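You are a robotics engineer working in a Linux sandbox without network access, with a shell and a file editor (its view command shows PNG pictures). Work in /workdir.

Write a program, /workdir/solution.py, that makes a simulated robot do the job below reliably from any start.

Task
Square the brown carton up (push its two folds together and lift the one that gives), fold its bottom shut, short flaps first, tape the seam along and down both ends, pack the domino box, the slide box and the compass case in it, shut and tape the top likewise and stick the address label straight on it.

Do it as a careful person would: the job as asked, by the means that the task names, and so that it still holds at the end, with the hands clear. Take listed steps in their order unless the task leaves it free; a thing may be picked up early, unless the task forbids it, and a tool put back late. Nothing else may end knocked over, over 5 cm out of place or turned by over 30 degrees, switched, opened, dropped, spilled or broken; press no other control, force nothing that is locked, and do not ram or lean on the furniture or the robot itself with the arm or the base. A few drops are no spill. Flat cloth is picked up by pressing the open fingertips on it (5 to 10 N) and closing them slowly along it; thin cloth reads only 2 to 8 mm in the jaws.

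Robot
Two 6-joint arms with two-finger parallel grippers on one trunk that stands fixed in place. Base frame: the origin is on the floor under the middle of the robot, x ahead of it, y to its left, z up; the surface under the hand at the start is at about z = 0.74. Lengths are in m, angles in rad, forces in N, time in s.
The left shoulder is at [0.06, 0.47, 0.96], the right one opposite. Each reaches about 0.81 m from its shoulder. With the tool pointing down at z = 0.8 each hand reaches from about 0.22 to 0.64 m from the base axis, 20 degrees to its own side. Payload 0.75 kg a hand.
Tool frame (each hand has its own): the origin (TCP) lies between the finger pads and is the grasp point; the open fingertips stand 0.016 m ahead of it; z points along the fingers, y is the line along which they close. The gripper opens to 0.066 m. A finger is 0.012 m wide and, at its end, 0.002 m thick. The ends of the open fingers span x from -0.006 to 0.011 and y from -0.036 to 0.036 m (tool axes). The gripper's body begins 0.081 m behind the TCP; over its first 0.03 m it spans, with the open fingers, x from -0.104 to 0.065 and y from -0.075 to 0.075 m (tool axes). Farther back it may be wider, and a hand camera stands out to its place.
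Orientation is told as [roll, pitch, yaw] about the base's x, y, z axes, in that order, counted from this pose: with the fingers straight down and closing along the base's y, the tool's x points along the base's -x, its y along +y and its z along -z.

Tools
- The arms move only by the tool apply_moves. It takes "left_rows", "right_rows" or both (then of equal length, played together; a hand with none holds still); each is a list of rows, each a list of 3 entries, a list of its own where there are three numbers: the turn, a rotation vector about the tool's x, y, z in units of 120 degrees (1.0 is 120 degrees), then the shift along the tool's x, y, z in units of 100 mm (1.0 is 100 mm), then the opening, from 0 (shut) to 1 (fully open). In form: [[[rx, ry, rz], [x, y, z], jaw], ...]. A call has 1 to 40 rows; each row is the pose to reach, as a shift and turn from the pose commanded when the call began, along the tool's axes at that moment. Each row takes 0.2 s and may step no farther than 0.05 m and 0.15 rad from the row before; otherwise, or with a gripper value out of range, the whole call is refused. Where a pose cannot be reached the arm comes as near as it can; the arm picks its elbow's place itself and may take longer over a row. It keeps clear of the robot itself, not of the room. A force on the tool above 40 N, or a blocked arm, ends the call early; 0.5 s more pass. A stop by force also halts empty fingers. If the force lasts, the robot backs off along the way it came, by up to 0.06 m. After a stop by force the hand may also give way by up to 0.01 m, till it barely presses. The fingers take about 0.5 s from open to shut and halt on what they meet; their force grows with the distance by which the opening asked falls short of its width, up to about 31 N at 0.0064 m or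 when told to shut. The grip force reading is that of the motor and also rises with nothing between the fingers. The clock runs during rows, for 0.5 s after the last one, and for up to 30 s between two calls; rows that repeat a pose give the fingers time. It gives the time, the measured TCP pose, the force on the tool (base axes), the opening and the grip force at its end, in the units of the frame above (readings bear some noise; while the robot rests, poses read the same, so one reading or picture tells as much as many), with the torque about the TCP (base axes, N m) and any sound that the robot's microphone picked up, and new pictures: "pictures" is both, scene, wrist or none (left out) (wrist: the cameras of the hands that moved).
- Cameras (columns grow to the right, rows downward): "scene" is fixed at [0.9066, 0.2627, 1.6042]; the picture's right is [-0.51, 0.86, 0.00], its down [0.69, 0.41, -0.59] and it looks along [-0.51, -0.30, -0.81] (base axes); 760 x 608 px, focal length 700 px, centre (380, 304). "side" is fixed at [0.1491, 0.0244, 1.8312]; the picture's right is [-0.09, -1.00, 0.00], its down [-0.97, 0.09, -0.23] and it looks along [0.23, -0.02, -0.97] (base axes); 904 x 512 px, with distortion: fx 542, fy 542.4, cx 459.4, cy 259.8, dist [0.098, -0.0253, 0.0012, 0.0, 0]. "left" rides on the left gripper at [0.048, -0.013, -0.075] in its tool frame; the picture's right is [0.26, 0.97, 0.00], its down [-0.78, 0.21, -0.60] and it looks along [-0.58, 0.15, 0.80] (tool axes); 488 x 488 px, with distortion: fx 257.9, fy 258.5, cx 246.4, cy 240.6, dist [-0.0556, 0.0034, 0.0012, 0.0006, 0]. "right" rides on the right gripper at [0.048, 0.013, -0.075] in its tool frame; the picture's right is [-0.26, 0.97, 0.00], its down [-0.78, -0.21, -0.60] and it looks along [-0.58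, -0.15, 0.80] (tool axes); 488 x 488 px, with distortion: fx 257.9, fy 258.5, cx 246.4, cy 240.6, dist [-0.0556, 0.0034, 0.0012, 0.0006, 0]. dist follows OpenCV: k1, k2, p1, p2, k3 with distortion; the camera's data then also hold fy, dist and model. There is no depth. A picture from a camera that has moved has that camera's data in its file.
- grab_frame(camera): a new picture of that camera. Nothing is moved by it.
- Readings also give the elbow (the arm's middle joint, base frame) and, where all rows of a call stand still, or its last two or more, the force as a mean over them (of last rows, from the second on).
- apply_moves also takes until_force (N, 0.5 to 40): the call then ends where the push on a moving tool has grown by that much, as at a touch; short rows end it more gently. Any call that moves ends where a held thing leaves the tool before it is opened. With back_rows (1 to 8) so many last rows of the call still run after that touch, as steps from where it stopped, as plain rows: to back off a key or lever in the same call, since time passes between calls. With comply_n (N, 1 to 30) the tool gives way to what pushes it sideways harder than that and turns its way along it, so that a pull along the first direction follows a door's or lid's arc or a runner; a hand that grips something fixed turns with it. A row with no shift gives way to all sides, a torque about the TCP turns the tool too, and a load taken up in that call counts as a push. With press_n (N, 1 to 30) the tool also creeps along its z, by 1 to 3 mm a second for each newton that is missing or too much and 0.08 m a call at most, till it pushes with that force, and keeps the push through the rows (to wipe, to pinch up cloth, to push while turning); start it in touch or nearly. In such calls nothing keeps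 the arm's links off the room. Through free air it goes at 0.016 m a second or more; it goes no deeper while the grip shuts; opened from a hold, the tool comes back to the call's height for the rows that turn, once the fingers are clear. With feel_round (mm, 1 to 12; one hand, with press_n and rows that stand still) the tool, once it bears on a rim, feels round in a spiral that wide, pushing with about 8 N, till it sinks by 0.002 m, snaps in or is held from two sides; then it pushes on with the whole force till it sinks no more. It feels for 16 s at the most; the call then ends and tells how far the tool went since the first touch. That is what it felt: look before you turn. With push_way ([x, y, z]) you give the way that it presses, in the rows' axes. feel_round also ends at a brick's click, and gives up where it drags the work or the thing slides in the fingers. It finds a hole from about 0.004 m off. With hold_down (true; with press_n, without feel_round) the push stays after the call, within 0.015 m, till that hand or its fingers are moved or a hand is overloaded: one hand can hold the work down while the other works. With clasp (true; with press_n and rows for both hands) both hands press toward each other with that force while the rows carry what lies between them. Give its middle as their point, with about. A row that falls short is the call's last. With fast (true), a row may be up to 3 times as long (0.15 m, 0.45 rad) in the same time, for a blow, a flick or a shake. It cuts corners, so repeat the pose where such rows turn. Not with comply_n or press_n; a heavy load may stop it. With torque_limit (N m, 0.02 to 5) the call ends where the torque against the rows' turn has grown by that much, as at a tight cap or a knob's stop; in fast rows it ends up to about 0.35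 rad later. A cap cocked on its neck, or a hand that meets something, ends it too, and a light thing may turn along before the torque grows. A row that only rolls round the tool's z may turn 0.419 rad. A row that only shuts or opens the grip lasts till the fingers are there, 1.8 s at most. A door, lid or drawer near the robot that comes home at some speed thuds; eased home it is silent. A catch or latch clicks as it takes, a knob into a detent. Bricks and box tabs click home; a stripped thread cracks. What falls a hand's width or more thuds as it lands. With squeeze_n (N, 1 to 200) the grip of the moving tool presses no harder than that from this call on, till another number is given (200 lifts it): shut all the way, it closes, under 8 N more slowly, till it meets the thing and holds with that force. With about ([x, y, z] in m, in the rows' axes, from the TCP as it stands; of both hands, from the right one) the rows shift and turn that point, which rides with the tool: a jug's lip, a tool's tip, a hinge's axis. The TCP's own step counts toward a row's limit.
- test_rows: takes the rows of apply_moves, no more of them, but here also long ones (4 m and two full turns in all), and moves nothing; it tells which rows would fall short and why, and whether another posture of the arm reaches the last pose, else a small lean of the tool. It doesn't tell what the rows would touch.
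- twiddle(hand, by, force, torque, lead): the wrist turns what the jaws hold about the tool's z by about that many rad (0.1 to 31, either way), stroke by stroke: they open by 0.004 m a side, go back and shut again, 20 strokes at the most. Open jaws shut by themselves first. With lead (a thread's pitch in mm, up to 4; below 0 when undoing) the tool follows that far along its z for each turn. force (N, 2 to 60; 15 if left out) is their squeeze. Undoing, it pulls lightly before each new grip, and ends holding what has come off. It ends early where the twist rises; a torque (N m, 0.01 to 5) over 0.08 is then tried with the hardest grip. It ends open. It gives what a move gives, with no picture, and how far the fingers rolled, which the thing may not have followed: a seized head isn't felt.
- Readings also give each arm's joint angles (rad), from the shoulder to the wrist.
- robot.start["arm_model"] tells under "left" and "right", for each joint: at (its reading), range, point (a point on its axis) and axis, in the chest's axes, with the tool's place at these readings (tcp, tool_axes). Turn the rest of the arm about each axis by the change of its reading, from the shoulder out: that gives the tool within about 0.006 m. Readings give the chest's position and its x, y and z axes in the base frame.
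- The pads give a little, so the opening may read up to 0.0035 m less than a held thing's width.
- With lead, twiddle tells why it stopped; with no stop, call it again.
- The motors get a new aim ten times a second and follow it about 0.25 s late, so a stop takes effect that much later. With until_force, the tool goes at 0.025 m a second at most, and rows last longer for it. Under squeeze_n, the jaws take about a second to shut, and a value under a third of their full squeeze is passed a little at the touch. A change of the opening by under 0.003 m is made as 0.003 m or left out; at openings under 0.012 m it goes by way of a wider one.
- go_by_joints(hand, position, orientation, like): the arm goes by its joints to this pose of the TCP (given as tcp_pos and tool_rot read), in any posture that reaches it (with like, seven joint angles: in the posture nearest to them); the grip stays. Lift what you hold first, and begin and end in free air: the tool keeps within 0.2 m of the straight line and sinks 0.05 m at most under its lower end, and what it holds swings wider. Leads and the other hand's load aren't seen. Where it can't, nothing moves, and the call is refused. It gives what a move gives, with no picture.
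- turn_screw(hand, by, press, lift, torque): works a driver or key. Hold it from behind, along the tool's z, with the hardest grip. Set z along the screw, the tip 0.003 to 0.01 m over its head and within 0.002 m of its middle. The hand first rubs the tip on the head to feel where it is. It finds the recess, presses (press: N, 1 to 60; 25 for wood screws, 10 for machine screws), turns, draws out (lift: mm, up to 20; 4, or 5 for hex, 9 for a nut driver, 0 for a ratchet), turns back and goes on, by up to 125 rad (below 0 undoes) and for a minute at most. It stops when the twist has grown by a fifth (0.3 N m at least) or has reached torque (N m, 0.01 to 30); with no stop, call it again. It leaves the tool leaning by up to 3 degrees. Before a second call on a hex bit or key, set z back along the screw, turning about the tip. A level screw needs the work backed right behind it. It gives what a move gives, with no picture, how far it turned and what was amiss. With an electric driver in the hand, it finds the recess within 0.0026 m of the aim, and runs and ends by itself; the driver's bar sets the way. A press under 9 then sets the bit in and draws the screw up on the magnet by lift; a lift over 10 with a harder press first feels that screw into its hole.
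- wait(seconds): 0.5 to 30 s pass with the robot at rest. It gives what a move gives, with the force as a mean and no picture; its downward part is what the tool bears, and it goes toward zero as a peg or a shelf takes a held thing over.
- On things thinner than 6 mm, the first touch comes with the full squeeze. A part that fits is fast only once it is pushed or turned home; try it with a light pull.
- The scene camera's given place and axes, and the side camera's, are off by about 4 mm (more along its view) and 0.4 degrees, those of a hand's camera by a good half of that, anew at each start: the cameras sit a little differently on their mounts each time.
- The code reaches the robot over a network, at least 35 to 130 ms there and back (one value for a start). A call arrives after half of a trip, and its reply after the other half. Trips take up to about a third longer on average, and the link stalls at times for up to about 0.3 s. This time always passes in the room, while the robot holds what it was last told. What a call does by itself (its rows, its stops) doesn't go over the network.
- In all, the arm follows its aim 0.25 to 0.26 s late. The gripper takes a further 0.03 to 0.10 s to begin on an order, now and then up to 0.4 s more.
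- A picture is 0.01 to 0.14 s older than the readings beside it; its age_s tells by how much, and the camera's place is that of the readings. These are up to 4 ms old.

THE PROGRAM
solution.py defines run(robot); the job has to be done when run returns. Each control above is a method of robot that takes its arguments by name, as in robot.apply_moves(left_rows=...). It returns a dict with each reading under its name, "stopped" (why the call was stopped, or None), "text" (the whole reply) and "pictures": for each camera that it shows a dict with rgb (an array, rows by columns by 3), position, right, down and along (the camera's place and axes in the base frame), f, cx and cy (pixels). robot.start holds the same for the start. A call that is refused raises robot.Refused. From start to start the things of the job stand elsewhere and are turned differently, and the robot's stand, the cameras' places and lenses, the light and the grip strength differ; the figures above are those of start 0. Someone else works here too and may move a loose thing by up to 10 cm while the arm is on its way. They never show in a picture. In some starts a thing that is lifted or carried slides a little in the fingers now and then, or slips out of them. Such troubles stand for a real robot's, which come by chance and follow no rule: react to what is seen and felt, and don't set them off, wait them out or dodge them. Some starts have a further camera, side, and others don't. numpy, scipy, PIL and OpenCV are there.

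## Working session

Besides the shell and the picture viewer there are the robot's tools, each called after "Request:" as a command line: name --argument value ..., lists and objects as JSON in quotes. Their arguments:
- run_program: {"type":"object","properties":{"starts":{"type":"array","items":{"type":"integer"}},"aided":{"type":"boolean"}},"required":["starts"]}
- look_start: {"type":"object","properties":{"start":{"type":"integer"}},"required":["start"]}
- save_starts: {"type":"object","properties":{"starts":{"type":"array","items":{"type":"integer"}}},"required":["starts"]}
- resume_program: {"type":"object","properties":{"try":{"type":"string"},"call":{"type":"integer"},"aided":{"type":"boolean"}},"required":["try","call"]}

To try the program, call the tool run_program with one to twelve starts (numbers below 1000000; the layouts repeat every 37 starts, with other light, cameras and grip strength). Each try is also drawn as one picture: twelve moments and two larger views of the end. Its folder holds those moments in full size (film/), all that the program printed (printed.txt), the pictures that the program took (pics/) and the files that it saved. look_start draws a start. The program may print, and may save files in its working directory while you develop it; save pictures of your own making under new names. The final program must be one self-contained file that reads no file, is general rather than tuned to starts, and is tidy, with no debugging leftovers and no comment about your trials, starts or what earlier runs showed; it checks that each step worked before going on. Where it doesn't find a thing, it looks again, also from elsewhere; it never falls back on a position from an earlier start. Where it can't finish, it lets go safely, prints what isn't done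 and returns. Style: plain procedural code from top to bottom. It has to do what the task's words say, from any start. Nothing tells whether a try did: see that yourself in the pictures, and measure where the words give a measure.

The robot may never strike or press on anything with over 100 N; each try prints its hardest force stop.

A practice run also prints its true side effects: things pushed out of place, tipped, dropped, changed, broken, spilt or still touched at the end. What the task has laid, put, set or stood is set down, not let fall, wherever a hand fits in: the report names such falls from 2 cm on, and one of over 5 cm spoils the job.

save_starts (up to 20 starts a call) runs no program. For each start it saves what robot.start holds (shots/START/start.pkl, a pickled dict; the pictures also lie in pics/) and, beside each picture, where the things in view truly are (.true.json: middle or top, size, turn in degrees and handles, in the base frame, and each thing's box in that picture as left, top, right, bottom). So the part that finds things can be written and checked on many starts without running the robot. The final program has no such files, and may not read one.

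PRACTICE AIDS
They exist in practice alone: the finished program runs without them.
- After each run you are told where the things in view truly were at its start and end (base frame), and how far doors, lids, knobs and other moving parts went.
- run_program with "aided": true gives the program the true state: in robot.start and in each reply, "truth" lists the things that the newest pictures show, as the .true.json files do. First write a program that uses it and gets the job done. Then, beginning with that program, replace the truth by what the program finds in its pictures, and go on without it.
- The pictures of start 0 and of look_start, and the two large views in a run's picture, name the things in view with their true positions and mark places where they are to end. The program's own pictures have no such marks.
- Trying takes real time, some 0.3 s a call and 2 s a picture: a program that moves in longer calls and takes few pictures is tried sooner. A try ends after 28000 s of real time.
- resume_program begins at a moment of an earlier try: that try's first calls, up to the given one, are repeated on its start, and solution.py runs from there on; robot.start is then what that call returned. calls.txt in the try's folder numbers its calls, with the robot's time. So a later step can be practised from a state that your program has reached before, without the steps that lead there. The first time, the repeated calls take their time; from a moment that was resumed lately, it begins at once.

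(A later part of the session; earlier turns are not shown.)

```bash
cd /workdir/dev; cat p1_base.py p3_plan.py
```

```text
"""Set up, pack, tape and label the brown carton."""
import cv2
import numpy as np
from scipy.ndimage import map_coordinates
from scipy.sparse.csgraph import dijkstra
from scipy.spatial import ConvexHull
from scipy.spatial.distance import cdist
from scipy.spatial.transform import Rotation

TABLE = 0.74
X, Y, Z = np.eye(3)
DOWN = np.diag([-1.0, 1.0, -1.0])
HANDS = ('left', 'right')
SIGN = {'left': -1.0, 'right': 1.0}
FULL = 200

# What the program knows: commands, calibration and where things are.
S = {'cmd': {}, 'aim': {}, 'way': {}, 'force': {}, 'jaw': {}, 'cal': {}, 'gain': {}, 'mount': {}, 'things': {}, 'load': {},
     'point': {}, 'weight': {}, 'place': {}, 'held': {}, 'rest': {}, 'done': [], 'guesses': []}
LINK = {}


class Failed(Exception):
    """A step that can't be finished."""


def check(condition, complaint):
    if not condition:
        raise Failed(complaint)


# ---------------------------------------------------------------- geometry

def unit(v):
    v = np.asarray(v, float)
    return v / np.linalg.norm(v)


def turn(vector):
    return cv2.Rodrigues(np.asarray(vector, float))[0]


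def rot(axis, degrees):
    return turn(unit(axis) * np.radians(degrees))


def pose(p=(0, 0, 0), R=np.eye(3)):
    T = np.eye(4)
    T[:3, :3] = R
    T[:3, 3] = p
    return T


def small(x):
    """Pose from a shift and a rotation vector."""
    return pose(x[:3], turn(x[3:6]))


def planar(x, y, yaw, z=TABLE):
    return pose([x, y, z], turn([0, 0, yaw]))


def yaw_of(T):
    return np.arctan2(T[1, 0], T[0, 0])


def wrap(angle):
    return (angle + np.pi) % (2 * np.pi) - np.pi


def inv(T):
    return pose(-T[:3, :3].T @ T[:3, 3], T[:3, :3].T)


def apply(T, points):
    return np.asarray(points, float) @ T[:3, :3].T + T[:3, 3]


def shifted(T, d):
    return pose(T[:3, 3] + d, T[:3, :3])


def frame(z, y):
    """Axes with the given z, and y as near as can be to the given one."""
    z = unit(z)
    y = unit(np.asarray(y, float) - z * np.dot(y, z))
    return np.column_stack([np.cross(y, z), y, z])


def tip(p, R):
    """Tool pose that puts the middle between the fingertips at p."""
    return pose(np.asarray(p, float) - R @ [0.002, 0, 0.016], R)


def lattice(xs, ys, z, count=24):
    return np.stack(np.meshgrid(np.linspace(*xs, count), np.linspace(*ys, count), [z]), -1).reshape(-1, 3)


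def rotvec(R):
    return Rotation.from_matrix(R).as_rotvec()


def between(A, B, t):
    R = A[:3, :3] @ turn(t * rotvec(A[:3, :3].T @ B[:3, :3]))
    return pose(A[:3, 3] + t * (B[:3, 3] - A[:3, 3]), R)


def gap(A, B):
    cos = (np.trace(A[:3, :3].T @ B[:3, :3]) - 1) / 2
    return np.linalg.norm(A[:3, 3] - B[:3, 3]), np.arccos(np.clip(cos, -1, 1))


# -------------------------------------------------------------- kinematics

LIMITS = np.array([[-3.054, 3.054], [-1.815, 1.222], [0.035, 3.107],
                   [-3.054, 3.054], [-1.833, 2.199], [-3.054, 3.054]])
LINKS = np.array([[0, 0, 0], [0, 0, 0], [0.0595, 0, 0.3], [0, 0, 0.2], [0, 0, 0.1], [0, 0, 0.1997]])
STIFFNESS = np.array([70, 270, 240, 80, 120, 6.0])
FRICTION = np.array([0.0016, 0.0130, 0.0068, 0.002, 0.002, 0.002])
# An arm's calibration: joint offsets (6), base pose (6), camera mount (6).
ARM_PRIOR = np.r_[np.radians([1, 1, 1, 3, 3, 3]), [0.007] * 3, np.radians([0.8, 0.8, 0.01]),
                  [0.002] * 3, np.radians([0.25] * 3)]
NOMINAL = np.zeros(18)


def shoulder(hand, cal):
    return shifted(small(cal[6:12]), [0.06, -0.47 * SIGN[hand], 0.96])


def chain(hand, q, cal=None):
    """Frames of the six links; the last is the tool's."""
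    cal = S['cal'][hand] if cal is None else cal
    T, frames = shoulder(hand, cal), []
    for j, angle in enumerate(q + cal[:6]):
        T = T @ pose(LINKS[j], turn(angle * (Y if j in (1, 2, 4) else SIGN[hand] * Z)))
        frames.append(T)
    return frames


def fk(hand, q, cal=None):
    return chain(hand, q, cal)[-1]


def postures(hand, T, cal=None):
    """Joint readings for a tool pose: none, or one for each way the wrist can bend."""
    cal = S['cal'][hand] if cal is None else cal
    s, T = SIGN[hand], inv(shoulder(hand, cal)) @ T
    w = T[:3, 3] - LINKS[5, 2] * T[:3, 2]
    upper, lower, crank = np.hypot(0.3, 0.0595), 0.3, np.arctan2(0.0595, 0.3)
    cos = (w @ w - upper ** 2 - lower ** 2) / (2 * upper * lower)
    if abs(cos) > 1:
        return []
    waist, bend = np.arctan2(w[1], w[0]), np.arccos(cos)
    lift = np.arctan2(np.hypot(w[0], w[1]), w[2]) - np.arctan2(lower * np.sin(bend), upper + lower * cos) - crank
    M = (turn(waist * Z) @ turn((lift + bend + crank) * Y)).T @ T[:3, :3]
    pitch = np.arccos(np.clip(M[2, 2], -1, 1))
    return [wrap(np.array([s * waist, lift, bend + crank, s * np.arctan2(k * M[1, 2], k * M[0, 2]), k * pitch,
                           s * np.arctan2(k * M[2, 1], -k * M[2, 0])]) - cal[:6]) for k in (1, -1)]


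def margin(q):
    """How far the joints are from their ends and from a stretched elbow."""
    return min(np.min(q - LIMITS[:, 0]), np.min(LIMITS[:, 1] - q), q[2] - 0.36)


def nearest(hand, T, like, cal=None):
    found = [q for q in postures(hand, T, cal) if margin(q) > 0.02]
    return min(found, key=lambda q: np.abs(q - like).sum()) if found else None


def sag(hand, q):
    """How far gravity pulls the joints from their command."""
    F = chain(hand, q, NOMINAL)
    masses = [(1, 0.8, apply(F[1], [0.04, 0, 0.2])), (2, 0.32, apply(F[2], [0, 0, 0.1])),
              (2, 0.41, apply(F[3], [0, 0, 0.05])), (2, 0.7, apply(F[4], [0, 0, 0.1]))]
    out = np.zeros(6)
    for j in (1, 2):
        out[j] = 0.0026 * sum(F[j][:3, 1] @ np.cross(c - F[j][:3, 3], -9.81 * m * Z) for k, m, c in masses if k >= j)
    return out


def lead(hand, q, force):
    """How far the command has to lie ahead of the joints to bear the load and to push with this force."""
    F = chain(hand, q)
    middle, weight = S['weight'].get(hand, (np.zeros(3), 0))
    points = apply(F[5], [S['point'].get(hand, [0, 0, 0.016]), middle])
    axes = [T[:3, 1] if j in (1, 2, 4) else SIGN[hand] * T[:3, 2] for j, T in enumerate(F)]
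    return np.array([axis @ np.cross(points - T[:3, 3], [force, weight * Z]).sum(0) for axis, T in zip(axes, F)]) / STIFFNESS


def read_pose(hand, reply):
    return pose(reply[hand + '_tcp_pos'], Rotation.from_euler('xyz', reply[hand + '_tool_rot']).as_matrix() @ DOWN)


def joints(hand):
    """The joint readings, refined by the finer reading of the tool's place."""
    q = np.delete(LINK['last'][hand + '_joint angles'], 2)
    fine = min(postures(hand, read_pose(hand, LINK['last']), NOMINAL) or [q], key=lambda p: np.abs(p - q).sum())
    return fine if np.abs(fine - q).max() < 0.01 else q


def tool(hand):
    """Where the tool truly is."""
    return fk(hand, joints(hand))


def aimed(hand):
    """Where the tool was last sent."""
    return fk(hand, S['aim'][hand])


def width(hand):
    return LINK['last'][hand + '_width']


# ------------------------------------------------------------------ motion

def call(name, **args):
    try:
        reply = getattr(LINK['robot'], name)(**args)
    except LINK['robot'].Refused as refusal:
        raise Failed('a move was refused: %s' % refusal)
    if name != 'grab_frame':
        LINK['last'] = reply
        LINK['sounds'] = LINK.get('sounds', '') + ''.join(line for line in reply['text'].splitlines() if line.startswith('heard'))
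    after_call(name, reply)  # DEV
    return reply


def listen():
    """What the microphone has picked up since it was last asked."""
    return LINK.pop('sounds', '')


def resync(hand, q=None):
    """Give the arm a command that is known exactly: this posture, or to stay where it is."""
    q = joints(hand) if q is None else q
    T = fk(hand, q - sag(hand, q), NOMINAL)
    call('go_by_joints', hand=hand, position=T[:3, 3].tolist(), like=np.insert(q, 2, 0).tolist(),
         orientation=Rotation.from_matrix(T[:3, :3] @ DOWN).as_euler('xyz').tolist())
    S['cmd'][hand], S['aim'][hand], S['way'][hand], S['force'][hand] = T, q, np.zeros(6), np.zeros(3)


def follow(hand, poses, start=None):
    """Joint path through the poses, or None if the arm can't follow them."""
    q, path = S['aim'][hand] if start is None else start, []
    for T in poses:
        new = nearest(hand, T, q)
        if new is None or np.abs(new - q).max() > 0.9:
            return None
        q = new
        path.append(q)
    return path


def subdivide(ways, step, angle, rows=1):
    """Cut the hands' way points into common small steps."""
    out = {hand: [] for hand in ways}
    for k in range(max(len(way) for way in ways.values()) - 1):
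        legs = {hand: (way[min(k, len(way) - 1)], way[min(k + 1, len(way) - 1)]) for hand, way in ways.items()}
        sizes = [gap(*leg) for leg in legs.values()]
        n = int(max(rows, *(np.ceil(max(d / step, a / angle) - 1e-6) for d, a in sizes)))
        for hand, leg in legs.items():
            out[hand] += [between(*leg, (i + 1) / n) for i in range(n)]
    return out


def play(paths, jaws=None, rest=0, forces=None, **options):
    """Run joint paths, one row for each point, making up for sag and friction and adding the forces to push with."""
    S['jaw'].update(jaws or {})
    poses = {}
    for hand, path in paths.items():
        poses[hand], q, way = [S['cmd'][hand]], S['aim'][hand], S['way'][hand]
        before = S['force'][hand]
        S['force'][hand] = np.asarray((forces or {}).get(hand, before), float)
        ahead = q + lead(hand, q, before)
        for k, q in enumerate(path):
            behind, ahead = ahead, q + lead(hand, q, before + (S['force'][hand] - before) * (k + 1) / len(path))
            way = np.clip(way + (ahead - behind) / 0.002, -1, 1)
            poses[hand].append(fk(hand, ahead - sag(hand, q) + way * FRICTION, NOMINAL))
        poses[hand] += poses[hand][-1:] * rest
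        S['aim'][hand], S['way'][hand] = q, way
    poses = subdivide(poses, 0.048, 0.145)
    for i in range(0, len(next(iter(poses.values()))), 40):
        args = {}
        for hand in paths:
            steps = [inv(S['cmd'][hand]) @ T for T in poses[hand][i:i + 40]]
            args[hand + '_rows'] = [[(rotvec(D[:3, :3]) / np.radians(120)).tolist(), (10 * D[:3, 3]).tolist(), S['jaw'][hand]]
                                    for D in steps]
            S['cmd'][hand] = poses[hand][i:i + 40][-1]
        reply = call('apply_moves', **args, **options)
        if reply['stopped'] or 'out of reach' in reply['text']:
            for hand in paths:
                resync(hand)
            raise Failed(reply['stopped'] or 'an arm does not reach')


def move(left=None, right=None, jaws=None, step=0.03, angle=0.11, rest=0, forces=None, rows=1):
    """Move the hands in straight lines through one pose or a list of poses each."""
    goals = {'left': left, 'right': right}
    ways = {}
    for hand in HANDS:
        if goals[hand] is not None or hand in (jaws or {}) or hand in (forces or {}):
            goal = aimed(hand) if goals[hand] is None else goals[hand]
            ways[hand] = [aimed(hand)] + (goal if isinstance(goal, list) else [goal])
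    paths = {hand: follow(hand, poses) for hand, poses in subdivide(ways, step, angle, rows).items()}
    check(None not in paths.values(), 'an arm does not reach')
    play(paths, jaws, rest, forces)


def swing(goals, jaws=None, speed=1.0):
    """Move by joints, through one posture or a list of postures for each hand."""
    ways = {hand: [S['aim'][hand]] + (goal if isinstance(goal, list) else [goal]) for hand, goal in goals.items()}
    paths = {hand: [] for hand in goals}
    for k in range(max(len(way) for way in ways.values()) - 1):
        legs = {hand: (way[min(k, len(way) - 1)], way[min(k + 1, len(way) - 1)]) for hand, way in ways.items()}
        n = 1
        for hand, (a, b) in legs.items():
            poses = [fk(hand, a + t * (b - a)) for t in np.linspace(0, 1, 9)]
            d, r = 8 * np.max([gap(A, B) for A, B in zip(poses, poses[1:])], 0)
            n = max(n, int(np.ceil(max(d / 0.033, r / 0.115, np.abs(b - a).max() / 0.2) / speed)))
        for hand, (a, b) in legs.items():
            paths[hand] += [a + (i + 1) / n * (b - a) for i in range(n)]
    play(paths, jaws)


def grip(rest=3, **jaws):
    move(jaws=jaws, rest=rest)


def squeeze(hand, force, rest=6):
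    """Shut the fingers, with no more than this force."""
    play({hand: [S['aim'][hand]]}, {hand: 0}, rest, squeeze_n=force)


def release(hand, jaw):
    """Open the fingers, and only then give them their full force back."""
    grip(**{hand: jaw})
    play({hand: [S['aim'][hand]]}, squeeze_n=FULL)



# ---------------------------------------------------------------- planning

FURNITURE = [(pose([0.7, 0, TABLE - 0.1]), np.array([0.6, 1.2, 0.1])),
             (pose([0, 0, 0.73]), np.array([0.175, 0.7, 0.1]))]


def obstacles(skip=()):
    """Poses and half sizes of the blocks that the arms keep off."""
    blocks = [] if 'table' in skip else list(FURNITURE)
    for name, (poses, halves) in S['things'].items():
        if name not in skip:
            blocks += zip(poses, halves)
    return np.array([T for T, _ in blocks]), np.array([half for _, half in blocks])


def distances(centres, radii, blocks):
    poses, halves = blocks
    d = np.abs(np.einsum('nbi,bij->nbj', centres[:, None] - poses[:, :3, 3], poses[:, :3, :3])) - halves
    return np.linalg.norm(np.maximum(d, 0), axis=2) + np.minimum(d.max(2), 0) - radii[:, None]


def loaded_balls(hand, q, jaw=None):
    centres, radii = arm_balls(hand, q, 0.066 * (S['jaw'][hand] if jaw is None else jaw))
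    if hand in S['load']:
        load = S['load'][hand]
        return np.vstack([centres, apply(fk(hand, q), load[:, :3])]), np.r_[radii, load[:, 3]]
    return centres, radii


def clearance(hand, q, blocks, jaw=None, other=None, first=0):
    """Least distance of an arm, from its ball number `first` on, to the blocks, its own base and the other arm's balls."""
    centres, radii = loaded_balls(hand, q, jaw)
    base = cdist(centres[:30], [[0.06, -0.47 * SIGN[hand], z] for z in (0.86, 0.96)]) - radii[:30, None] - [0.09, 0.055]
    least = min(base.min(), distances(centres[first:], radii[first:], blocks).min())
    if other is not None:
        least = min(least, np.min(cdist(centres, other[0]) - radii[:, None] - other[1]) - 0.005)
    return least


def other_arm(hand):
    other = HANDS[hand == 'left']
    return loaded_balls(other, S['aim'][other])


def travel(hand, goal, jaw=None, room=0.02, skip=()):
    """Bring an arm to a posture on a way that is clear of everything known."""
    start, blocks, other = S['aim'][hand], obstacles(skip), other_arm(hand)
    jaw = None if hand in S['load'] else jaw
    wide = max(S['jaw'][hand], jaw or 0)
    nodes = [start, goal]
    ends = [clearance(hand, q, blocks, wide, other) for q in nodes]
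    for q in (start, goal):
        T = fk(hand, q)
        for way in (Z, -T[:3, 2], unit(Z - X), unit(Z - SIGN[hand] * Y)):
            nodes += [nearest(hand, shifted(T, d * way), q) for d in (0.04, 0.09, 0.16)]
    rng = np.random.default_rng(0)
    for t in rng.random(40):
        nodes.append(np.r_[rng.uniform([-0.2, -0.7, 0.7], [1.1, 0.3, 1.9]), (start + t * (goal - start))[3:]])
    nodes = np.array(nodes[:2] + [q for q in nodes[2:] if q is not None and clearance(hand, q, blocks, wide, other) > room])

    def free(a, b):
        count = int(np.max(np.abs(b - a) * [40, 40, 35, 15, 18, 10])) + 2
        for t in np.linspace(0, 1, count + 1)[1:-1]:
            q = a + t * (b - a)
            need = min(room, *(end - 0.002 + 0.05 * np.abs(q - node).max() for end, node in zip(ends, nodes)))
            if clearance(hand, q, blocks, wide, other) < need:
                return False
        return True

    cost, checked = cdist(*[nodes * [2, 2, 2, 1, 1, 0.5]] * 2) + 0.1, set()
    while True:
        lengths, before = dijkstra(cost, indices=0, return_predecessors=True)
        if np.isinf(lengths[1]):
            raise Failed('no clear way for the %s arm' % hand)
        way = [1]
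        while way[0] != 0:
            way.insert(0, before[way[0]])
        for leg in zip(way, way[1:]):
            if leg not in checked and not free(*nodes[list(leg)]):
                cost[leg] = 0
                break
            checked.add(leg)
        else:
            break
    swing({hand: list(nodes[way[1:]])}, None if jaw is None else {hand: jaw})
    if np.abs(joints(hand) - goal).max() > 0.3:
        log('POSTURE', joints(hand), goal)  # DEV
        resync(hand, goal)


def park(*hands):
    for hand in hands or HANDS:
        travel(hand, np.array([0.15, -0.35, 1.65, 0, 1.6, 0.15]), 1)


def camera_on(hand, eye, target, up):
    """Tool pose that lets the hand's camera look from eye at target, seen above the fingers."""
    camera = pose(eye, frame(np.asarray(target) - eye, -np.asarray(up, float)) @ rot(X, -14))
    return camera @ inv(S['mount'][hand])


def settle(within=0.0015, tries=3, **goals):
    """Correct the commands until the hands truly are at these poses."""
    for _ in range(tries):
        errors = {hand: T[:3, 3] - tool(hand)[:3, 3] for hand, T in goals.items()}
        check(min(e[2] for e in errors.values()) > -0.01, 'a hand has come down on something')
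        fixes = {hand: shifted(aimed(hand), np.clip(e, -0.01, 0.01)) for hand, e in errors.items() if np.abs(e).max() > within}
        if not fixes:
            break
        move(**fixes)


def rate(hand, poses, blocks, jaw, other=None, first=0):
    """The best joint path through the poses, with a mark for its room to the joints' ends and to the blocks."""
    best = (-np.inf, None)
    poses = poses[:1] + subdivide({hand: poses}, 0.08, 0.3)[hand]
    for start in postures(hand, poses[0]):
        path = follow(hand, poses, start)
        if path is not None:
            joint_room = min(0.4, *(min(margin(q), abs(q[4]) - 0.1) for q in path))
            room = min(0.4, *(20 * clearance(hand, q, blocks, jaw, other, first) for q in path))
            effort = 0.02 * np.abs(path[0] - S['aim'][hand]).max() + 0.15 * (start[4] < 0)
            best = max(best, (min(joint_room, room) + 0.1 * (joint_room + room) - effort, path), key=lambda b: b[0])
    return best


def choose(hand, paths, blocks, jaw, other=None, first=0):
    """The best of some paths: its mark, its joint path and the path itself."""
    options = [(*rate(hand, path, blocks, jaw, other, first), path) for path in paths]
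    return max(options, key=lambda option: option[0], default=(-np.inf, None, None))


def enter(hand, paths, blocks, jaw, room=0.01, first=0):
    """Choose a path and travel to its start."""
    mark, q, path = choose(hand, paths, blocks, jaw, other_arm(hand), first)
    log('  enter', hand, sys._getframe(1).f_code.co_qualname.split('.')[0], round(mark, 2), [p is path for p in paths + [None]].index(True))  # DEV
    check(q is not None, 'the %s arm does not reach' % hand)
    travel(hand, q[0], jaw, room)
    return path


def watch(target, hands=HANDS, distance=0.36):
    """Bring the hands' cameras to where they see the target from their own sides."""
    for hand in hands:
        blocks, other, options = obstacles(), other_arm(hand), []
        for side in (55, 75, 95):
            for height in (35, 50):
                way = rot(Z, SIGN[hand] * side) @ rot(Y, height) @ -X
                for up in (-Z, unit(-Z - X), -X):
                    T = camera_on(hand, target + distance * way, target, up)
                    options.append(rate(hand, [T], blocks, 1, other))
        path = max(options, key=lambda option: option[0])[1]
        check(path is not None, 'the %s camera can not be brought to look' % hand)
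        travel(hand, path[0], 1)
```

```bash
cd /workdir/dev; cat p7_fold.py
```

```text
# --------------------------------------------------- setting the carton up

def fold_jaws(angle):
    """For each hand at the folds of a carton that is open by this angle: the fingers' lean (degrees) and their opening."""
    lean = np.interp(angle, [2, 70, 100, 140], [13, 25, 25, 33])
    return (max(26, angle - 48), 0.0065 * (angle < 20)), (-lean, 0.0043 / np.sin(np.radians(lean)))


def at_folds(F, angle, slid=0.0, spread=0.0):
    """Both tools at the folds of the carton that lay flat at F, slid along itself and opened by an angle (degrees).

    The carton only gives if it is pushed level with its hinges. So the left hand stands with its rear fingertip on the
    table, the right one with its front fingertip on the carton, and the other two fingertips meet the folds.
    """
    a, u = np.radians(angle), F[:3, 0]
    (left, open_left), (right, open_right) = fold_jaws(angle)

    def finger(x, z, lean, y):
        R = frame(-Z * np.cos(np.radians(lean)) + u * np.sin(np.radians(lean)), -u)
        return pose(apply(F, [x + slid - FOLD, 0, z]) - R @ [0.002, -y, 0.016], R)

    return (finger(-spread - CARD * np.sin(a), 0.0085 * np.sin(np.radians(left)), left, open_left / 2 + 0.002),
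            finger(spread + LENGTH + BREADTH * np.cos(a), BREADTH * np.sin(a) + 2 * CARD - 0.0043, right, open_right / 2))


def slide_of(F):
    """How far the carton is pushed along itself while it opens, to stay in the right arm's reach."""
    return max(0.0, F[1, 3] + 0.085)


def hold_wall(wall, roll, along, depth=0.084, skew=0):
    """Tool pose that pinches a wall, by way of the open flap at the end to which its y points."""
    return wall @ tip([along, HEIGHT / 2 + FLAP - depth, 0], rot(Z, skew * np.sign(along)) @ frame(-Y, roll * Z))


def plan_standing():
    """The best way for the right hand to take the open carton by its upper wall and stand it bottom up."""
    square = np.r_[np.pi / 2, S['shape'][1:]]
    before = plates(S['carton'], S['shape'])
    wall = 0 if before[0, 2, 3] > before[2, 2, 3] else 2
    before, after = before[wall], plates(np.eye(4), square)[wall]
    hanging = before @ inv(after)
    goal = min((on_table(planar(*STAND, yaw), 0, square) for yaw in (ALONG, -ALONG)), key=lambda T: gap(T, hanging)[1])
    way = [on_table(between(hanging, goal, t), 0.025, square) for t in np.linspace(0, 1, int(gap(hanging, goal)[1] / 0.25) + 3)]
    paths = [[hold_wall(before, roll, along, depth, skew) for depth, skew in ((-0.015, -15), (0.04, -8), (0.084, 0))]
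             + [hold_wall(T @ after, roll, along) for T in way + [goal]]
             + [hold_wall(goal @ after, roll, along, depth, skew) for depth, skew in ((0.04, -8), (-0.012, -18))]
             for roll in (1, -1) for along in np.array([0.04, 0.06, 0.075]) * -np.sign(before[1, 0])]
    return paths, goal


def push(rows=4, **forces):
    """Change the forces with which the hands press."""
    move(forces=forces, rows=rows)


def slide_flat():
    """Drag the flat carton to its site, under the fingertips of both hands."""
    goal = S['flat site']

    def prepare():
        start, paths = flat_place(), []
        for hand in HANDS:
            holds_ = [tip([SIGN[hand] * x, 0, 0], rot(Z, swing_) @ frame(rot(Y, SIGN[hand] * lean) @ -Z, roll * Y))
                      for x, lean, swing_ in ((0.12, 0, 0), (0.12, 12, 0), (0.15, 12, 0), (0.155, 20, -30 * SIGN[hand])) for roll in (1, -1)]
            options = [[shifted(F @ H, z * Z) for F, z in ((start, 0.05), (start, 0.007), (goal, 0.007), (goal, 0.05))] for H in holds_]
            paths.append(enter(hand, options, obstacles(['table', 'carton']), 1))
        return paths

    for _ in range(4):
        distance, angle = gap(flat_place(), goal)
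        if distance < 0.007 and angle < 0.04:
            return
        paths = meet_carton(prepare, np.zeros(9))
        move(*(path[1] for path in paths), step=0.01)
        push(left=-6 * Z, right=-6 * Z)
        ends = [goal @ inv(flat_place()) @ path[1] for path in paths]
        push(3, **{hand: min(2.5, 150 * gap(path[1], end)[0]) * unit(end[:3, 3] - path[1][:3, 3]) - 6 * Z
                   for hand, path, end in zip(HANDS, paths, ends)})
        move(*ends, step=0.007)
        move(*(shifted(end, 0.06 * Z) for end in ends), forces={hand: np.zeros(3) for hand in HANDS}, step=0.012)
        note_carton(goal @ inv(flat_place()) @ S['carton'])
        if see_carton(np.zeros(9)) < 0.45:
            find_carton(np.zeros(9))
    raise Failed('the flat carton does not slide')


def opened(F, slid, angle):
    """Pose and shape of the carton that lay flat at F."""
    a = np.radians(angle)
    return lying(*apply(F, [slid + BREADTH / 2 * (np.cos(a) - 1), 0, 0])[:2], yaw_of(F), a), np.r_[a, np.zeros(8)]


def open_folds(F, first, slide):
    """Push the folds together till the carton is square, the harder the flatter it still is. Tells whether it gave."""
    u, start = F[:3, 0], max(first, 28)
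    fix = (aimed('right')[2, 3] - at_folds(F, first)[1][2, 3]) * Z

    def press(angles, force):
        """Gives by how much the fingertips are farther apart than the folds should be."""
        left, right = zip(*(at_folds(F, a, slide * np.clip(1.3 * (a - start) / (92 - start), 0, 1)) for a in angles))
        move(list(left), [shifted(T, fix) for T in right], {hand: opening / 0.066 for hand, (_, opening) in zip(HANDS, fold_jaws(angles[-1]))},
             step=0.008, rows=5 // len(angles), forces={'left': force * u - 3 * Z * (angles[-1] < 20), 'right': -force * u})
        tips = [apply(tool(hand), [0.002, -width(hand) / 2, 0.016]) for hand in HANDS]
        slack = np.linalg.norm(tips[1] - tips[0]) - 0.002 - np.abs(LENGTH + BREADTH * np.exp(1j * np.radians(angles[-1])))
        log('  folds', angles[-1], force, *[np.round(1000 * apply(inv(F), t), 1)[::2] for t in tips], 'slack %.1f' % (1000 * slack))  # DEV
        peek()  # DEV
        return slack

    press([first], 3)
    for low, high, force in ((0, 12, 17), (12, 28, 15), (28, 45, 10), (45, 65, 7), (65, 92, 5)):
        if first < 12 and low == 0 and press([first], force) < -0.025:
            return False
        if first < high:
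            slack = press(np.linspace(max(low, first), high, 5)[1:], force)
            if high == 28 and (slack < -0.025 or (slack > 0.005 and press([28], 22) > 0.005)):
                press([15, first], 8)
                return False
    return True


def square_up():
    """Push the two folds together and lift the right one; then bend the corners past square so that they stay."""
    for _ in range(6):
        angle = max(2, np.degrees(S['shape'][0]) - 1.5)
        if angle > 70:
            return
        if angle < 6:
            slide_flat()

        def laid():
            return flat_place() @ pose([BREADTH / 2 * (1 - np.cos(S['shape'][0])), 0, 0])

        def prepare():
            return [enter(hand, [[shifted(T, z * Z) for z in (0.06, 0.015, 0)]], obstacles(['table', 'carton']), opening / 0.066, 0.008)
                    for hand, T, (_, opening) in zip(HANDS, at_folds(laid(), angle, 0, 0.008), fold_jaws(angle))]

        paths = meet_carton(prepare, np.r_[3 * (angle > 6), np.zeros(8)])
        F = laid()
        u, slide = F[:3, 0], slide_of(F)
        S['guesses'] = [opened(F, slide / 2, a) for a in (2, 24, 40, 58, 80, 100)]
        for k, step, within in ((1, 0.015, 0.0015), (2, 0.006, 0.0007)):
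            move(*(path[k] for path in paths), step=step)
            settle(within, **{hand: path[k] for hand, path in zip(HANDS, paths)})
        gave = open_folds(F, angle, slide)
        push(right=-12 * Z - 3 * u) if gave else push(left=np.zeros(3), right=np.zeros(3))
        move(left=shifted(aimed('left'), 0.02 * Z - 0.025 * u), forces={'left': np.zeros(3)}, step=0.01)
        move(left=shifted(aimed('left'), 0.15 * Z - 0.07 * u))
        for angles, force in (((98, 104, 110), 11), ((118, 126, 134, 142), 5), ((130, 116, 102), 0)) if gave else ():
            move(right=[at_folds(F, a, slide)[1] for a in angles], step=0.008, forces={'right': -force * (Z + 0.15 * u)})
            peek()  # DEV
        move(right=shifted(aimed('right'), 0.02 * u + 0.05 * Z), step=0.01)
        note_carton(*opened(F, slide * gave, 86 if gave else 2))
        find_carton((12,) + (2,) * 8, S['guesses'])
    raise Failed('the carton does not stay open')


def stand_up():
    """Stand the open carton on the edges of its top flaps."""
    for _ in range(3):
        if S['carton'][2, 2] > 0.9:
            return
        park('left')
        (path,) = meet_carton(lambda: [enter('right', plan_standing()[0], obstacles(['carton']), 0.5, 0.012)])
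        goal = plan_standing()[1]
        S['guesses'] = [(S['carton'], S['shape']), (goal, S['shape'])]
        move(right=path[1:3], step=0.012)
        settle(right=path[2])
        grip(right=0)
        move(right=path[3], step=0.01)
        move(right=path[4:-3], step=0.015, angle=0.06)
        move(right=path[-3], step=0.005)
        peek()  # DEV
        grip(right=0.4)
        move(right=path[-2:], step=0.012)
        note_carton(goal)
        find_carton((8,) + (4,) * 8, S['guesses'][:1])
    raise Failed('the carton does not stand')


# ------------------------------------------------------ shutting the flaps

def own_side(hand):
    """The deck, turned so that its y points to the hand's end."""
    return deck() @ pose(R=rot(Z, 90 + 90 * SIGN[hand]))


def on_short(hand, roll, angle, lean, radius=0.048, x=0.0):
    """Fingertips on the outside of the short flap at the hand's end, side by side across the carton."""
    a, R = np.radians(angle), frame(rot(X, -lean) @ -Z, roll * X)
    normal = np.array([0, np.cos(a), np.sin(a)])
    point = np.array([x, (LENGTH + CARD) / 2 - radius * np.sin(a), radius * np.cos(a) - 1.5 * CARD])
    return own_side(hand) @ tip(point + normal * (CARD / 2 + 0.0055 * abs(normal @ R[:, 0])), R)


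def on_long(hand, roll, lean, angle):
    """Closed fingertips on the outside of a long flap: the near one for the right hand, the far one for the left."""
    a, R = np.radians(angle), rot(Z, np.interp(angle, [0, 50], [-15, 0])) @ frame(rot(X, -lean) @ -Z, roll * X)
    point = [(BREADTH + CARD) / 2 - 0.056 * np.sin(a) + 0.005 * np.cos(a), 0.02, 0.056 * np.cos(a) + 0.006 * np.sin(a) - CARD / 2]
    return own_side(hand) @ tip(point, R)


def forked(hand, radius, leans, widest=90):
    """Ways to pinch a hand's long flap at a radius from its hinge, bend it out and in, ease it back and leave it."""
    first = long_flap(hand)[1]
    stages = [(first, 0.06)] + [(a, radius) for a in (first, *np.linspace(min(first, widest), 56, 4), 25)] + [(25, 0.085)]
    return [[own_side(hand) @ pose([(BREADTH + CARD) / 2, 0, -CARD / 2], rot(Y, -a)) @ tip([0, 0.078, r], frame(rot(X, -lean) @ -Z, roll * X))
             for a, r in stages] for lean in leans for roll in (1, -1)]


def long_flap(hand):
    """The plate number of a hand's long flap, and its angle in degrees."""
    flap = upper_flaps()[int(hand == 'left')]
    return flap, np.degrees(S['shape'][flap - 3])


def fold_first_flap():
    """Hold the near wall with the left hand, and square the corners by folding in the right short flap."""
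    def prepare():
        wall = deck() @ pose([-(BREADTH + CARD) / 2, 0, -(HEIGHT + CARD) / 2], np.column_stack([Y, Z, X]))
        wall[:3, 3] = plates(S['carton'], S['shape'])[upper_flaps()[0] % 4, :3, 3]
        paths = [[hold_wall(wall, roll, 0.05, depth) for depth in (-0.015, 0.04, 0.084)] for roll in (1, -1)]
        return [enter('left', paths, obstacles(['carton']), 0.5, 0.012)]

    (pinch,) = meet_carton(prepare)
    near, _, right, _ = upper_flaps()
    move(left=pinch[1:], step=0.012)
    settle(left=pinch[2])
    grip(left=0)
    shape = np.r_[np.pi / 2, S['shape'][1:]]
    square = plates(S['carton'], S['shape'])[near % 4] @ inv(plates(np.eye(4), shape)[near % 4])
    goal = planar(*site(), min((ALONG, -ALONG), key=lambda yaw: abs(wrap(yaw - yaw_of(square)))), square[2, 3])
    change = goal @ inv(planar(*square[:2, 3], yaw_of(square), square[2, 3]))
    move(left=[shifted(pinch[2], 0.004 * Z), shifted(change @ pinch[2], 0.004 * Z), change @ pinch[2]], step=0.008, angle=0.05)
    note_carton(change @ square, shape)
    peek()  # DEV
    stages = [(a, 40, 0.055, 0.028) for a in (-38, -10, 5, 25)] + [(45, 42, 0.053, 0.02), (70, 44, 0.05, 0.008)]
    paths = [[on_short('right', roll, *stage) for stage in stages + [(a, 44, 0.045) for a in (90, 110, 120)]] for roll in (1, -1)]
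    path = enter('right', paths, around(right, right % 4), 1, 0.012, 14)
    move(right=path[1:6], step=0.0055)
    move(right=path[6:], jaws={'right': 0.5}, step=0.006)
    peek()  # DEV
    call('wait', seconds=8)
    move(right=path[-2:3:-1] + [shifted(path[4], 0.04 * Z - 0.02 * deck()[:3, 1])], step=0.012)
    set_flaps([right], [75])
    grip(left=0.5)
    move(left=change @ pinch[0], step=0.02)
    peek()  # DEV


def press_long_flap(hand):
    """Push a hand's long flap down, and keep the carton on the table by it."""
    flap, angle = long_flap(hand)
    paths = [[on_long(hand, roll, lean, a) for a in np.linspace(angle - 26, 90, 9)] for lean in (48, 40, 33) for roll in (1, -1)]
    path = enter(hand, paths, around(flap, flap % 4), 0, 0.008, 14)
    move(**{hand: path[1:]}, step=0.006)
    push(**{hand: -15 * Z})
    set_flaps([flap], [90])
    peek()  # DEV


def release_long_flaps():
    call('wait', seconds=10)
    move(*(shifted(aimed(hand), 0.07 * Z - 0.03 * SIGN[hand] * Y) for hand in HANDS), forces={hand: np.zeros(3) for hand in HANDS}, step=0.01)
    set_flaps(upper_flaps()[:2], [53, 53])


def fold_other_flaps():
    """Fold in the left short flap, then the long flaps over both short ones. One hand always holds the carton.

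    The right hand pinches the near flap so deep that its inner finger keeps the right short flap down.
    """
    near, far, right, left = upper_flaps()

    def prepare():
        shorts = [[on_short('left', roll, a, 48, 0.05, 0.02) for a in (-28, 0, 20, 45, 70, 90, 108)] for roll in (1, -1)]
        return [enter('left', shorts, around(left, left % 4), 0, 0.012, 14),
                enter('right', forked('right', -0.002, [40], -7), obstacles(['carton']), 0.4, 0.008)]

    short, fork = meet_carton(prepare, (3,) + (8,) * 8)
    move(right=fork[1], step=0.01)
    grip(right=0)
    move(right=fork[2], step=0.006, angle=0.04)
    move(left=short[1:], step=0.006)
    log('  SHORT', *[np.round(1000 * (tool(h) - aimed(h))[:3, 3]) for h in HANDS], width('right')); peek()  # DEV
    move(right=fork[3:6], step=0.006, angle=0.05)
    peek()  # DEV
    move(left=[short[-2], shifted(short[-2], 0.06 * Z + 0.06 * deck()[:3, 1])], step=0.012)
    set_flaps([near, right, left], [50, 90, 90])
    see_carton((2,) + (6,) * 8)
    pinch = enter('left', forked('left', 0.035, [52, 58, 64]), obstacles(['carton']), 0.4, 0.008)
    move(left=pinch[1], step=0.01)
    grip(left=0)
    move(left=pinch[3:6], step=0.006, angle=0.05)
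    set_flaps([far], [50])
    peek()  # DEV
    for hand, path, flap in (('right', fork, near), ('left', pinch, far)):
        move(**{hand: path[6]}, step=0.006, angle=0.05)
        grip(**{hand: 0.4})
        peek()  # DEV
        move(**{hand: path[7]}, step=0.01)
        set_flaps([flap], [27])
        see_carton((2,) + (6,) * 8)
        press_long_flap(hand)
    release_long_flaps()


def shut_flaps():
    glance()
    clear_zone(site_zone())
    for _ in range(6):
        near, far, right, left = np.degrees(S['shape'][upper_flaps() - 3])
        check(max(near, far) < 38 or min(right, left) > 70, 'a short flap is not under the long ones')
        if min(near, far) > 42:
            return
        if right < 45 or (off_site() and near < 10):
            fold_first_flap()
        elif off_site():
            turn_carton(site(), ALONG)
            continue
        elif max(near, far) < 38:
            fold_other_flaps()
        else:
            for hand in HANDS if far > near else HANDS[::-1]:
                see_carton()
                press_long_flap(hand)
            release_long_flaps()
        find_carton((4,) + (6,) * 8, flaps=True)
    raise Failed('the flaps do not stay folded')
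```

```bash
cd /workdir/dev; cat p6_room.py
```

```text
# ------------------------------------------------------------- making room

# Where the carton is worked on: on its flaps' edges with its bottom up, and on its bottom.
STAND, SITE = np.array([0.378, -0.02]), np.array([0.364, -0.015])
ALONG, TURNED = np.radians(90), np.radians(157)
FOLD = (LENGTH + BREADTH) / 2
GUN_GRASP = pose([-0.058, -0.017, -0.008], DOWN @ rot(Z, 180))
# Where each box goes in the carton: across it, along it, the height of its foot and its tilt in degrees.
STOWAGE = {'domino box': (0.003, -0.033, 0.762, -8), 'slide box': (0.015, 0.033, 0.762, 8), 'compass case': (0.02, 0, 0.788, 0)}
SQUEEZE = {'domino box': 19, 'slide box': 19, 'compass case': 13, 'tape gun': 16}


def gun_grasps(gun):
    """Ways to the gun's handle, and on along the arc on which it swings down against the hand."""
    paths = []
    for yaw in (0, -5, 5, -10, 10):
        T = gun @ pose(GUN_GRASP[:3, 3], rot(Z, yaw) @ GUN_GRASP[:3, :3])
        arc = [shifted(T, 0.2 * np.sin(a) * Z + 0.2 * (1 - np.cos(a)) * T[:3, 0]) for a in np.radians([0, 15, 30, 45, 58])]
        paths.append([shifted(T, 0.08 * Z)] + arc)
    return paths


def plan_gun(gun, count=6):
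    blocks = obstacles(['tape gun', 'table'])
    options = [choose('right', [path[:count]], blocks, 0.8) for path in gun_grasps(gun)]
    return max(options, key=lambda option: min(option[0], 0.1))


def box_grasp(name, along, lean):
    """Tool pose in a box's frame, with the fingers down its long sides."""
    return tip([along, 0, BOXES[name][0][2] - 0.014], rot(Y, -lean) @ DOWN)


def plan_packing(name, T):
    options = [(plan_box(name, T, [box_grasp(name, 0.043 - STOWAGE[name][0], lean)]), lean) for lean in (28, 22, 34)]
    return max(options, key=lambda option: min(option[0][0], 0.15))[0]


def plan_box(name, T, grasps):
    blocks = obstacles([name])
    paths = [[shifted(T @ pose(R=rot(Z, half)) @ G, d * Z) for d in (0.06, 0)] for G in grasps for half in (0, 180)]
    return choose(hand_for(T[:3, 3]), paths, blocks, 1)


def handy(name, T):
    """Whether a thing can be taken from this place while the carton stands at its site."""
    carton = S['things']['carton']
    if name == 'tape gun':
        S['things']['carton'] = ([planar(*place, TURNED) for place in (STAND, SITE)], [np.array([0.12, 0.085, 0.2])] * 2)
        mark = plan_gun(T)[0]
    else:
        S['things']['carton'] = ([planar(*SITE, ALONG)], [np.array([0.125, 0.09, 0.18])])
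        mark = plan_packing(name, T)[0]
    S['things']['carton'] = carton
    return mark > 0.06


def balls_over(T, half, radius):
    """Balls that cover the footprint of a block."""
    spans = [np.linspace(-h, h, int(h / radius) + 2) for h in half[:2]]
    points = apply(T, np.stack(np.meshgrid(*spans, [0]), -1).reshape(-1, 3))
    return np.c_[points[:, :2], np.full((len(points), 2), [TABLE + 0.015, radius])]


def thing_balls(name, T, radius):
    return np.vstack([balls_over(T @ P, half, radius) for P, half in KINDS[name][2]])


def room_of(name, T, zone):
    """Distance of a thing in some pose from a zone that is given as balls."""
    blocks = np.array([T @ P for P, _ in KINDS[name][2]]), np.array([half for _, half in KINDS[name][2]])
    return distances(zone[:, :3], zone[:, 3], blocks).min()


def site():
    return SITE if S['carton'][2, 2] < -0.5 else STAND


def off_site():
    return gap(deck(), planar(*site(), 0, deck()[2, 3]))[0] > 0.025 or abs(yaw_of(deck())) > 0.17


def site_zone():
    return np.vstack([[*place, TABLE + 0.025, 0.156] for place in (STAND, SITE)] + [balls_over(planar(*STAND, ALONG), [0.13, 0.078], 0.012)])


def free_place(name, zone, ignore=()):
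    """The nearest pose on the table for a thing, outside the zone and clear of the other things."""
    now = S['place'][name]
    others = [thing_balls(n, T, 0.008 if name == 'tape gun' else 0.02) for n, T in S['place'].items() if n not in (name, *ignore)]
    zone = np.vstack([zone, *others])
    places = [(x, y) for x in np.arange(0.27, 0.6, 0.015) for y in np.arange(0.12, 0.6, 0.015) * np.sign(now[1, 3])]
    for x, y in sorted(places, key=lambda p: np.hypot(*(p - now[:2, 3]))):
        for yaw in (0,) if name == 'tape gun' else (0, 0.5, -0.5, 1, -1, 1.5):
            T = planar(x, y, yaw_of(now) + yaw, now[2, 3])
            foot = thing_balls(name, T, 0.05)[:, :2]
            if np.max(foot @ S['table'][:, :2].T + S['table'][:, 2]) < 0 and room_of(name, T, zone) > 0.006 and handy(name, T):
                return T
    raise Failed('there is no free place for the %s' % name)


def note_held(hand, name, balls):
    S['rest'][name], S['held'][hand], S['load'][hand] = S['place'].pop(name), name, balls
    if name != 'label':
        del S['things'][name]


def unload(hand):
    for key in ('held', 'load', 'point', 'weight'):
        S[key].pop(hand, None)


def take_box(name, plan):
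    """Grasp a box and lift it; gives the hand."""
    hand, half = hand_for(S['place'][name][:3, 3]), BOXES[name][0]
    above, T = approach(hand, name, plan, 1)
    for goal, step in ((shifted(T, 0.022 * Z), 0.015), (T, 0.008)):
        move(**{hand: goal}, step=step)
        settle(**{hand: goal}, tries=2)
    squeeze(hand, SQUEEZE[name])
    log('  GRIP', name, width(hand), LINK['last'][hand + '_gripper_force'])  # DEV
    check(holds(hand, 2 * half[1]), 'the %s is not between the fingers' % name)
    S['box grasp'] = inv(S['place'][name]) @ T
    note_held(hand, name, np.c_[apply(inv(S['box grasp']), np.outer(np.linspace(-1, 1, 5), X * (half[0] - 0.02))), [0.033] * 5])
    move(**{hand: above}, step=0.012)
    return hand


def check_box(hand):
    name = S['held'][hand]
    check(holds(hand, 2 * BOXES[name][0][1]), 'the %s has slipped out of the hand' % name)


def put_box(hand, goal):
    """Set the box in the hand down on the table."""
    name = S['held'][hand]
    check_box(hand)
    paths = [[shifted(goal @ pose(R=rot(Z, a)) @ S['box grasp'], d * Z) for d in (0.06, 0.002)] for a in (0, 180)]
    _, q, path = choose(hand, paths, obstacles(), 0.85, first=-1)
    check(q is not None, 'the %s can not be put down' % name)
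    travel(hand, q[0], None, 0.012)
    move(**{hand: path[1]}, step=0.01)
    settle(**{hand: path[1]}, tries=1)
    unload(hand)
    note_thing(name, goal)
    release(hand, 1)
    move(**{hand: path[0]}, step=0.015)
    find_thing(name, look(*fixed_cameras(), hand), [(goal[:2, 3], 0.05), (goal[:2, 3], 0.3)])


def holds(hand, size):
    return abs(width(hand) - size + 0.0015) < 0.007


def shift_box(name, goal):
    grasps = [box_grasp(name, along * (BOXES[name][0][0] - 0.018), lean) for along in (0, 1, -1) for lean in (0, 20, 40, -20)]

    def plan(T):
        options = [(plan_box(name, T, [G]), plan_box(name, goal, [G])[0], G) for G in grasps]
        return max(options, key=lambda o: min(o[0][0], o[1], 0.25) - abs(o[2][0, 3]))[0]

    put_box(take_box(name, plan), goal)


def shift_gun(goal):
    """Slide the gun over the table by its handle."""
    above, T = approach('right', 'tape gun', lambda gun: plan_gun(gun, 2), 0.8)
    move(right=T, step=0.015)
    settle(right=T)
    grip(right=0, rest=5)
    check(holds('right', 0.022), 'the tape gun can not be grasped')
    end = min((goal @ pose(GUN_GRASP[:3, 3], rot(Z, yaw) @ GUN_GRASP[:3, :3]) for yaw in range(-20, 21, 5)),
              key=lambda E: gap(E, goal @ GUN_GRASP)[1] + (10 if follow('right', [E]) is None else 0))
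    move(right=end, step=0.01)
    note_thing('tape gun', goal)
    grip(right=0.8)
    move(right=shifted(end, 0.08 * Z), step=0.02)
    find_thing('tape gun', look(*fixed_cameras(), 'right'), [(goal[:2, 3], 0.1)])


def flat_place():
    return planar(*S['carton'][:2, 3], yaw_of(S['carton']))


def flat_zone(start, goal):
    """Balls over all the room that sliding and squaring the flat carton takes."""
    balls = [balls_over(between(start, goal, t), [FOLD - 0.008, HEIGHT / 2 + FLAP - 0.008], 0.012) for t in (0.3, 0.65, 1)]
    balls.append(balls_over(goal @ pose([slide_of(goal) - BREADTH / 2, 0, 0]), [LENGTH / 2, HEIGHT / 2 + FLAP - 0.008], 0.012))
    for hand, T, (_, opening) in zip(HANDS, at_folds(goal, 2, 0, 0.008), fold_jaws(2)):
        q = min(postures(hand, T), key=lambda q: -q[4])
        centres, radii = arm_balls(hand, q, opening)
        balls.append(np.c_[centres, radii + 0.002])
    return np.vstack(balls)


def choose_flat_site():
    """Where to square the carton with the least to be moved out of the way, and the zone to be clear."""
    start, options = flat_place(), []
    for x, y, yaw in [(x, y, yaw) for x, yaw in ((0.458, -90), (0.47, -90), (0.455, -82), (0.44, -82)) for y in np.arange(-0.08, 0.1, 0.01)]:
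        goal = planar(x, y, np.radians(yaw))
        zone = flat_zone(start, goal)
        rooms = {name: room_of(name, T, zone) for name, T in S['place'].items()}
        cost = sum({'label': 9, 'tape gun': 2}.get(name, 1) for name, room in rooms.items() if room < 0)
        cost += sum(300 * max(0, 0.008 - room_of('label', S['place']['label'], z)) for z in (zone, flat_zone(goal, goal)))
        cost += 5 * abs(y - 0.04) + 5 * abs(x - 0.458) + 0.02 * abs(yaw + 90)
        options.append((cost, goal, zone))
    return min(options, key=lambda option: option[0])[1:]


def clear_zone(zone, keep_off=np.zeros((0, 4))):
    """Move the boxes and the gun out of a zone, and to where they are easily taken."""
    def astray(name):
        return name in S['place'] and (room_of(name, S['place'][name], zone) < 0 or not handy(name, S['place'][name]))

    gun = S['place'].get('tape gun')
    goal = free_place('tape gun', np.vstack([zone, keep_off]), ['compass case']) if astray('tape gun') else None
    if goal is not None:
        zone = np.vstack([zone] + [thing_balls('tape gun', between(gun, goal, t), 0.012) for t in (0.5, 1)])
    for name in ('compass case', 'slide box', 'domino box'):
        if astray(name):
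            shift_box(name, free_place(name, np.vstack([zone, keep_off])))
    if goal is not None:
        shift_gun(goal)


def make_room():
    S['flat site'], zone = choose_flat_site()
    log('site', S['flat site'][:2, 3], np.degrees(yaw_of(S['flat site'])))  # DEV
    clear_zone(np.vstack([zone, site_zone()]), balls_over(flat_place(), [FOLD, HEIGHT / 2 + FLAP], 0.012))
```

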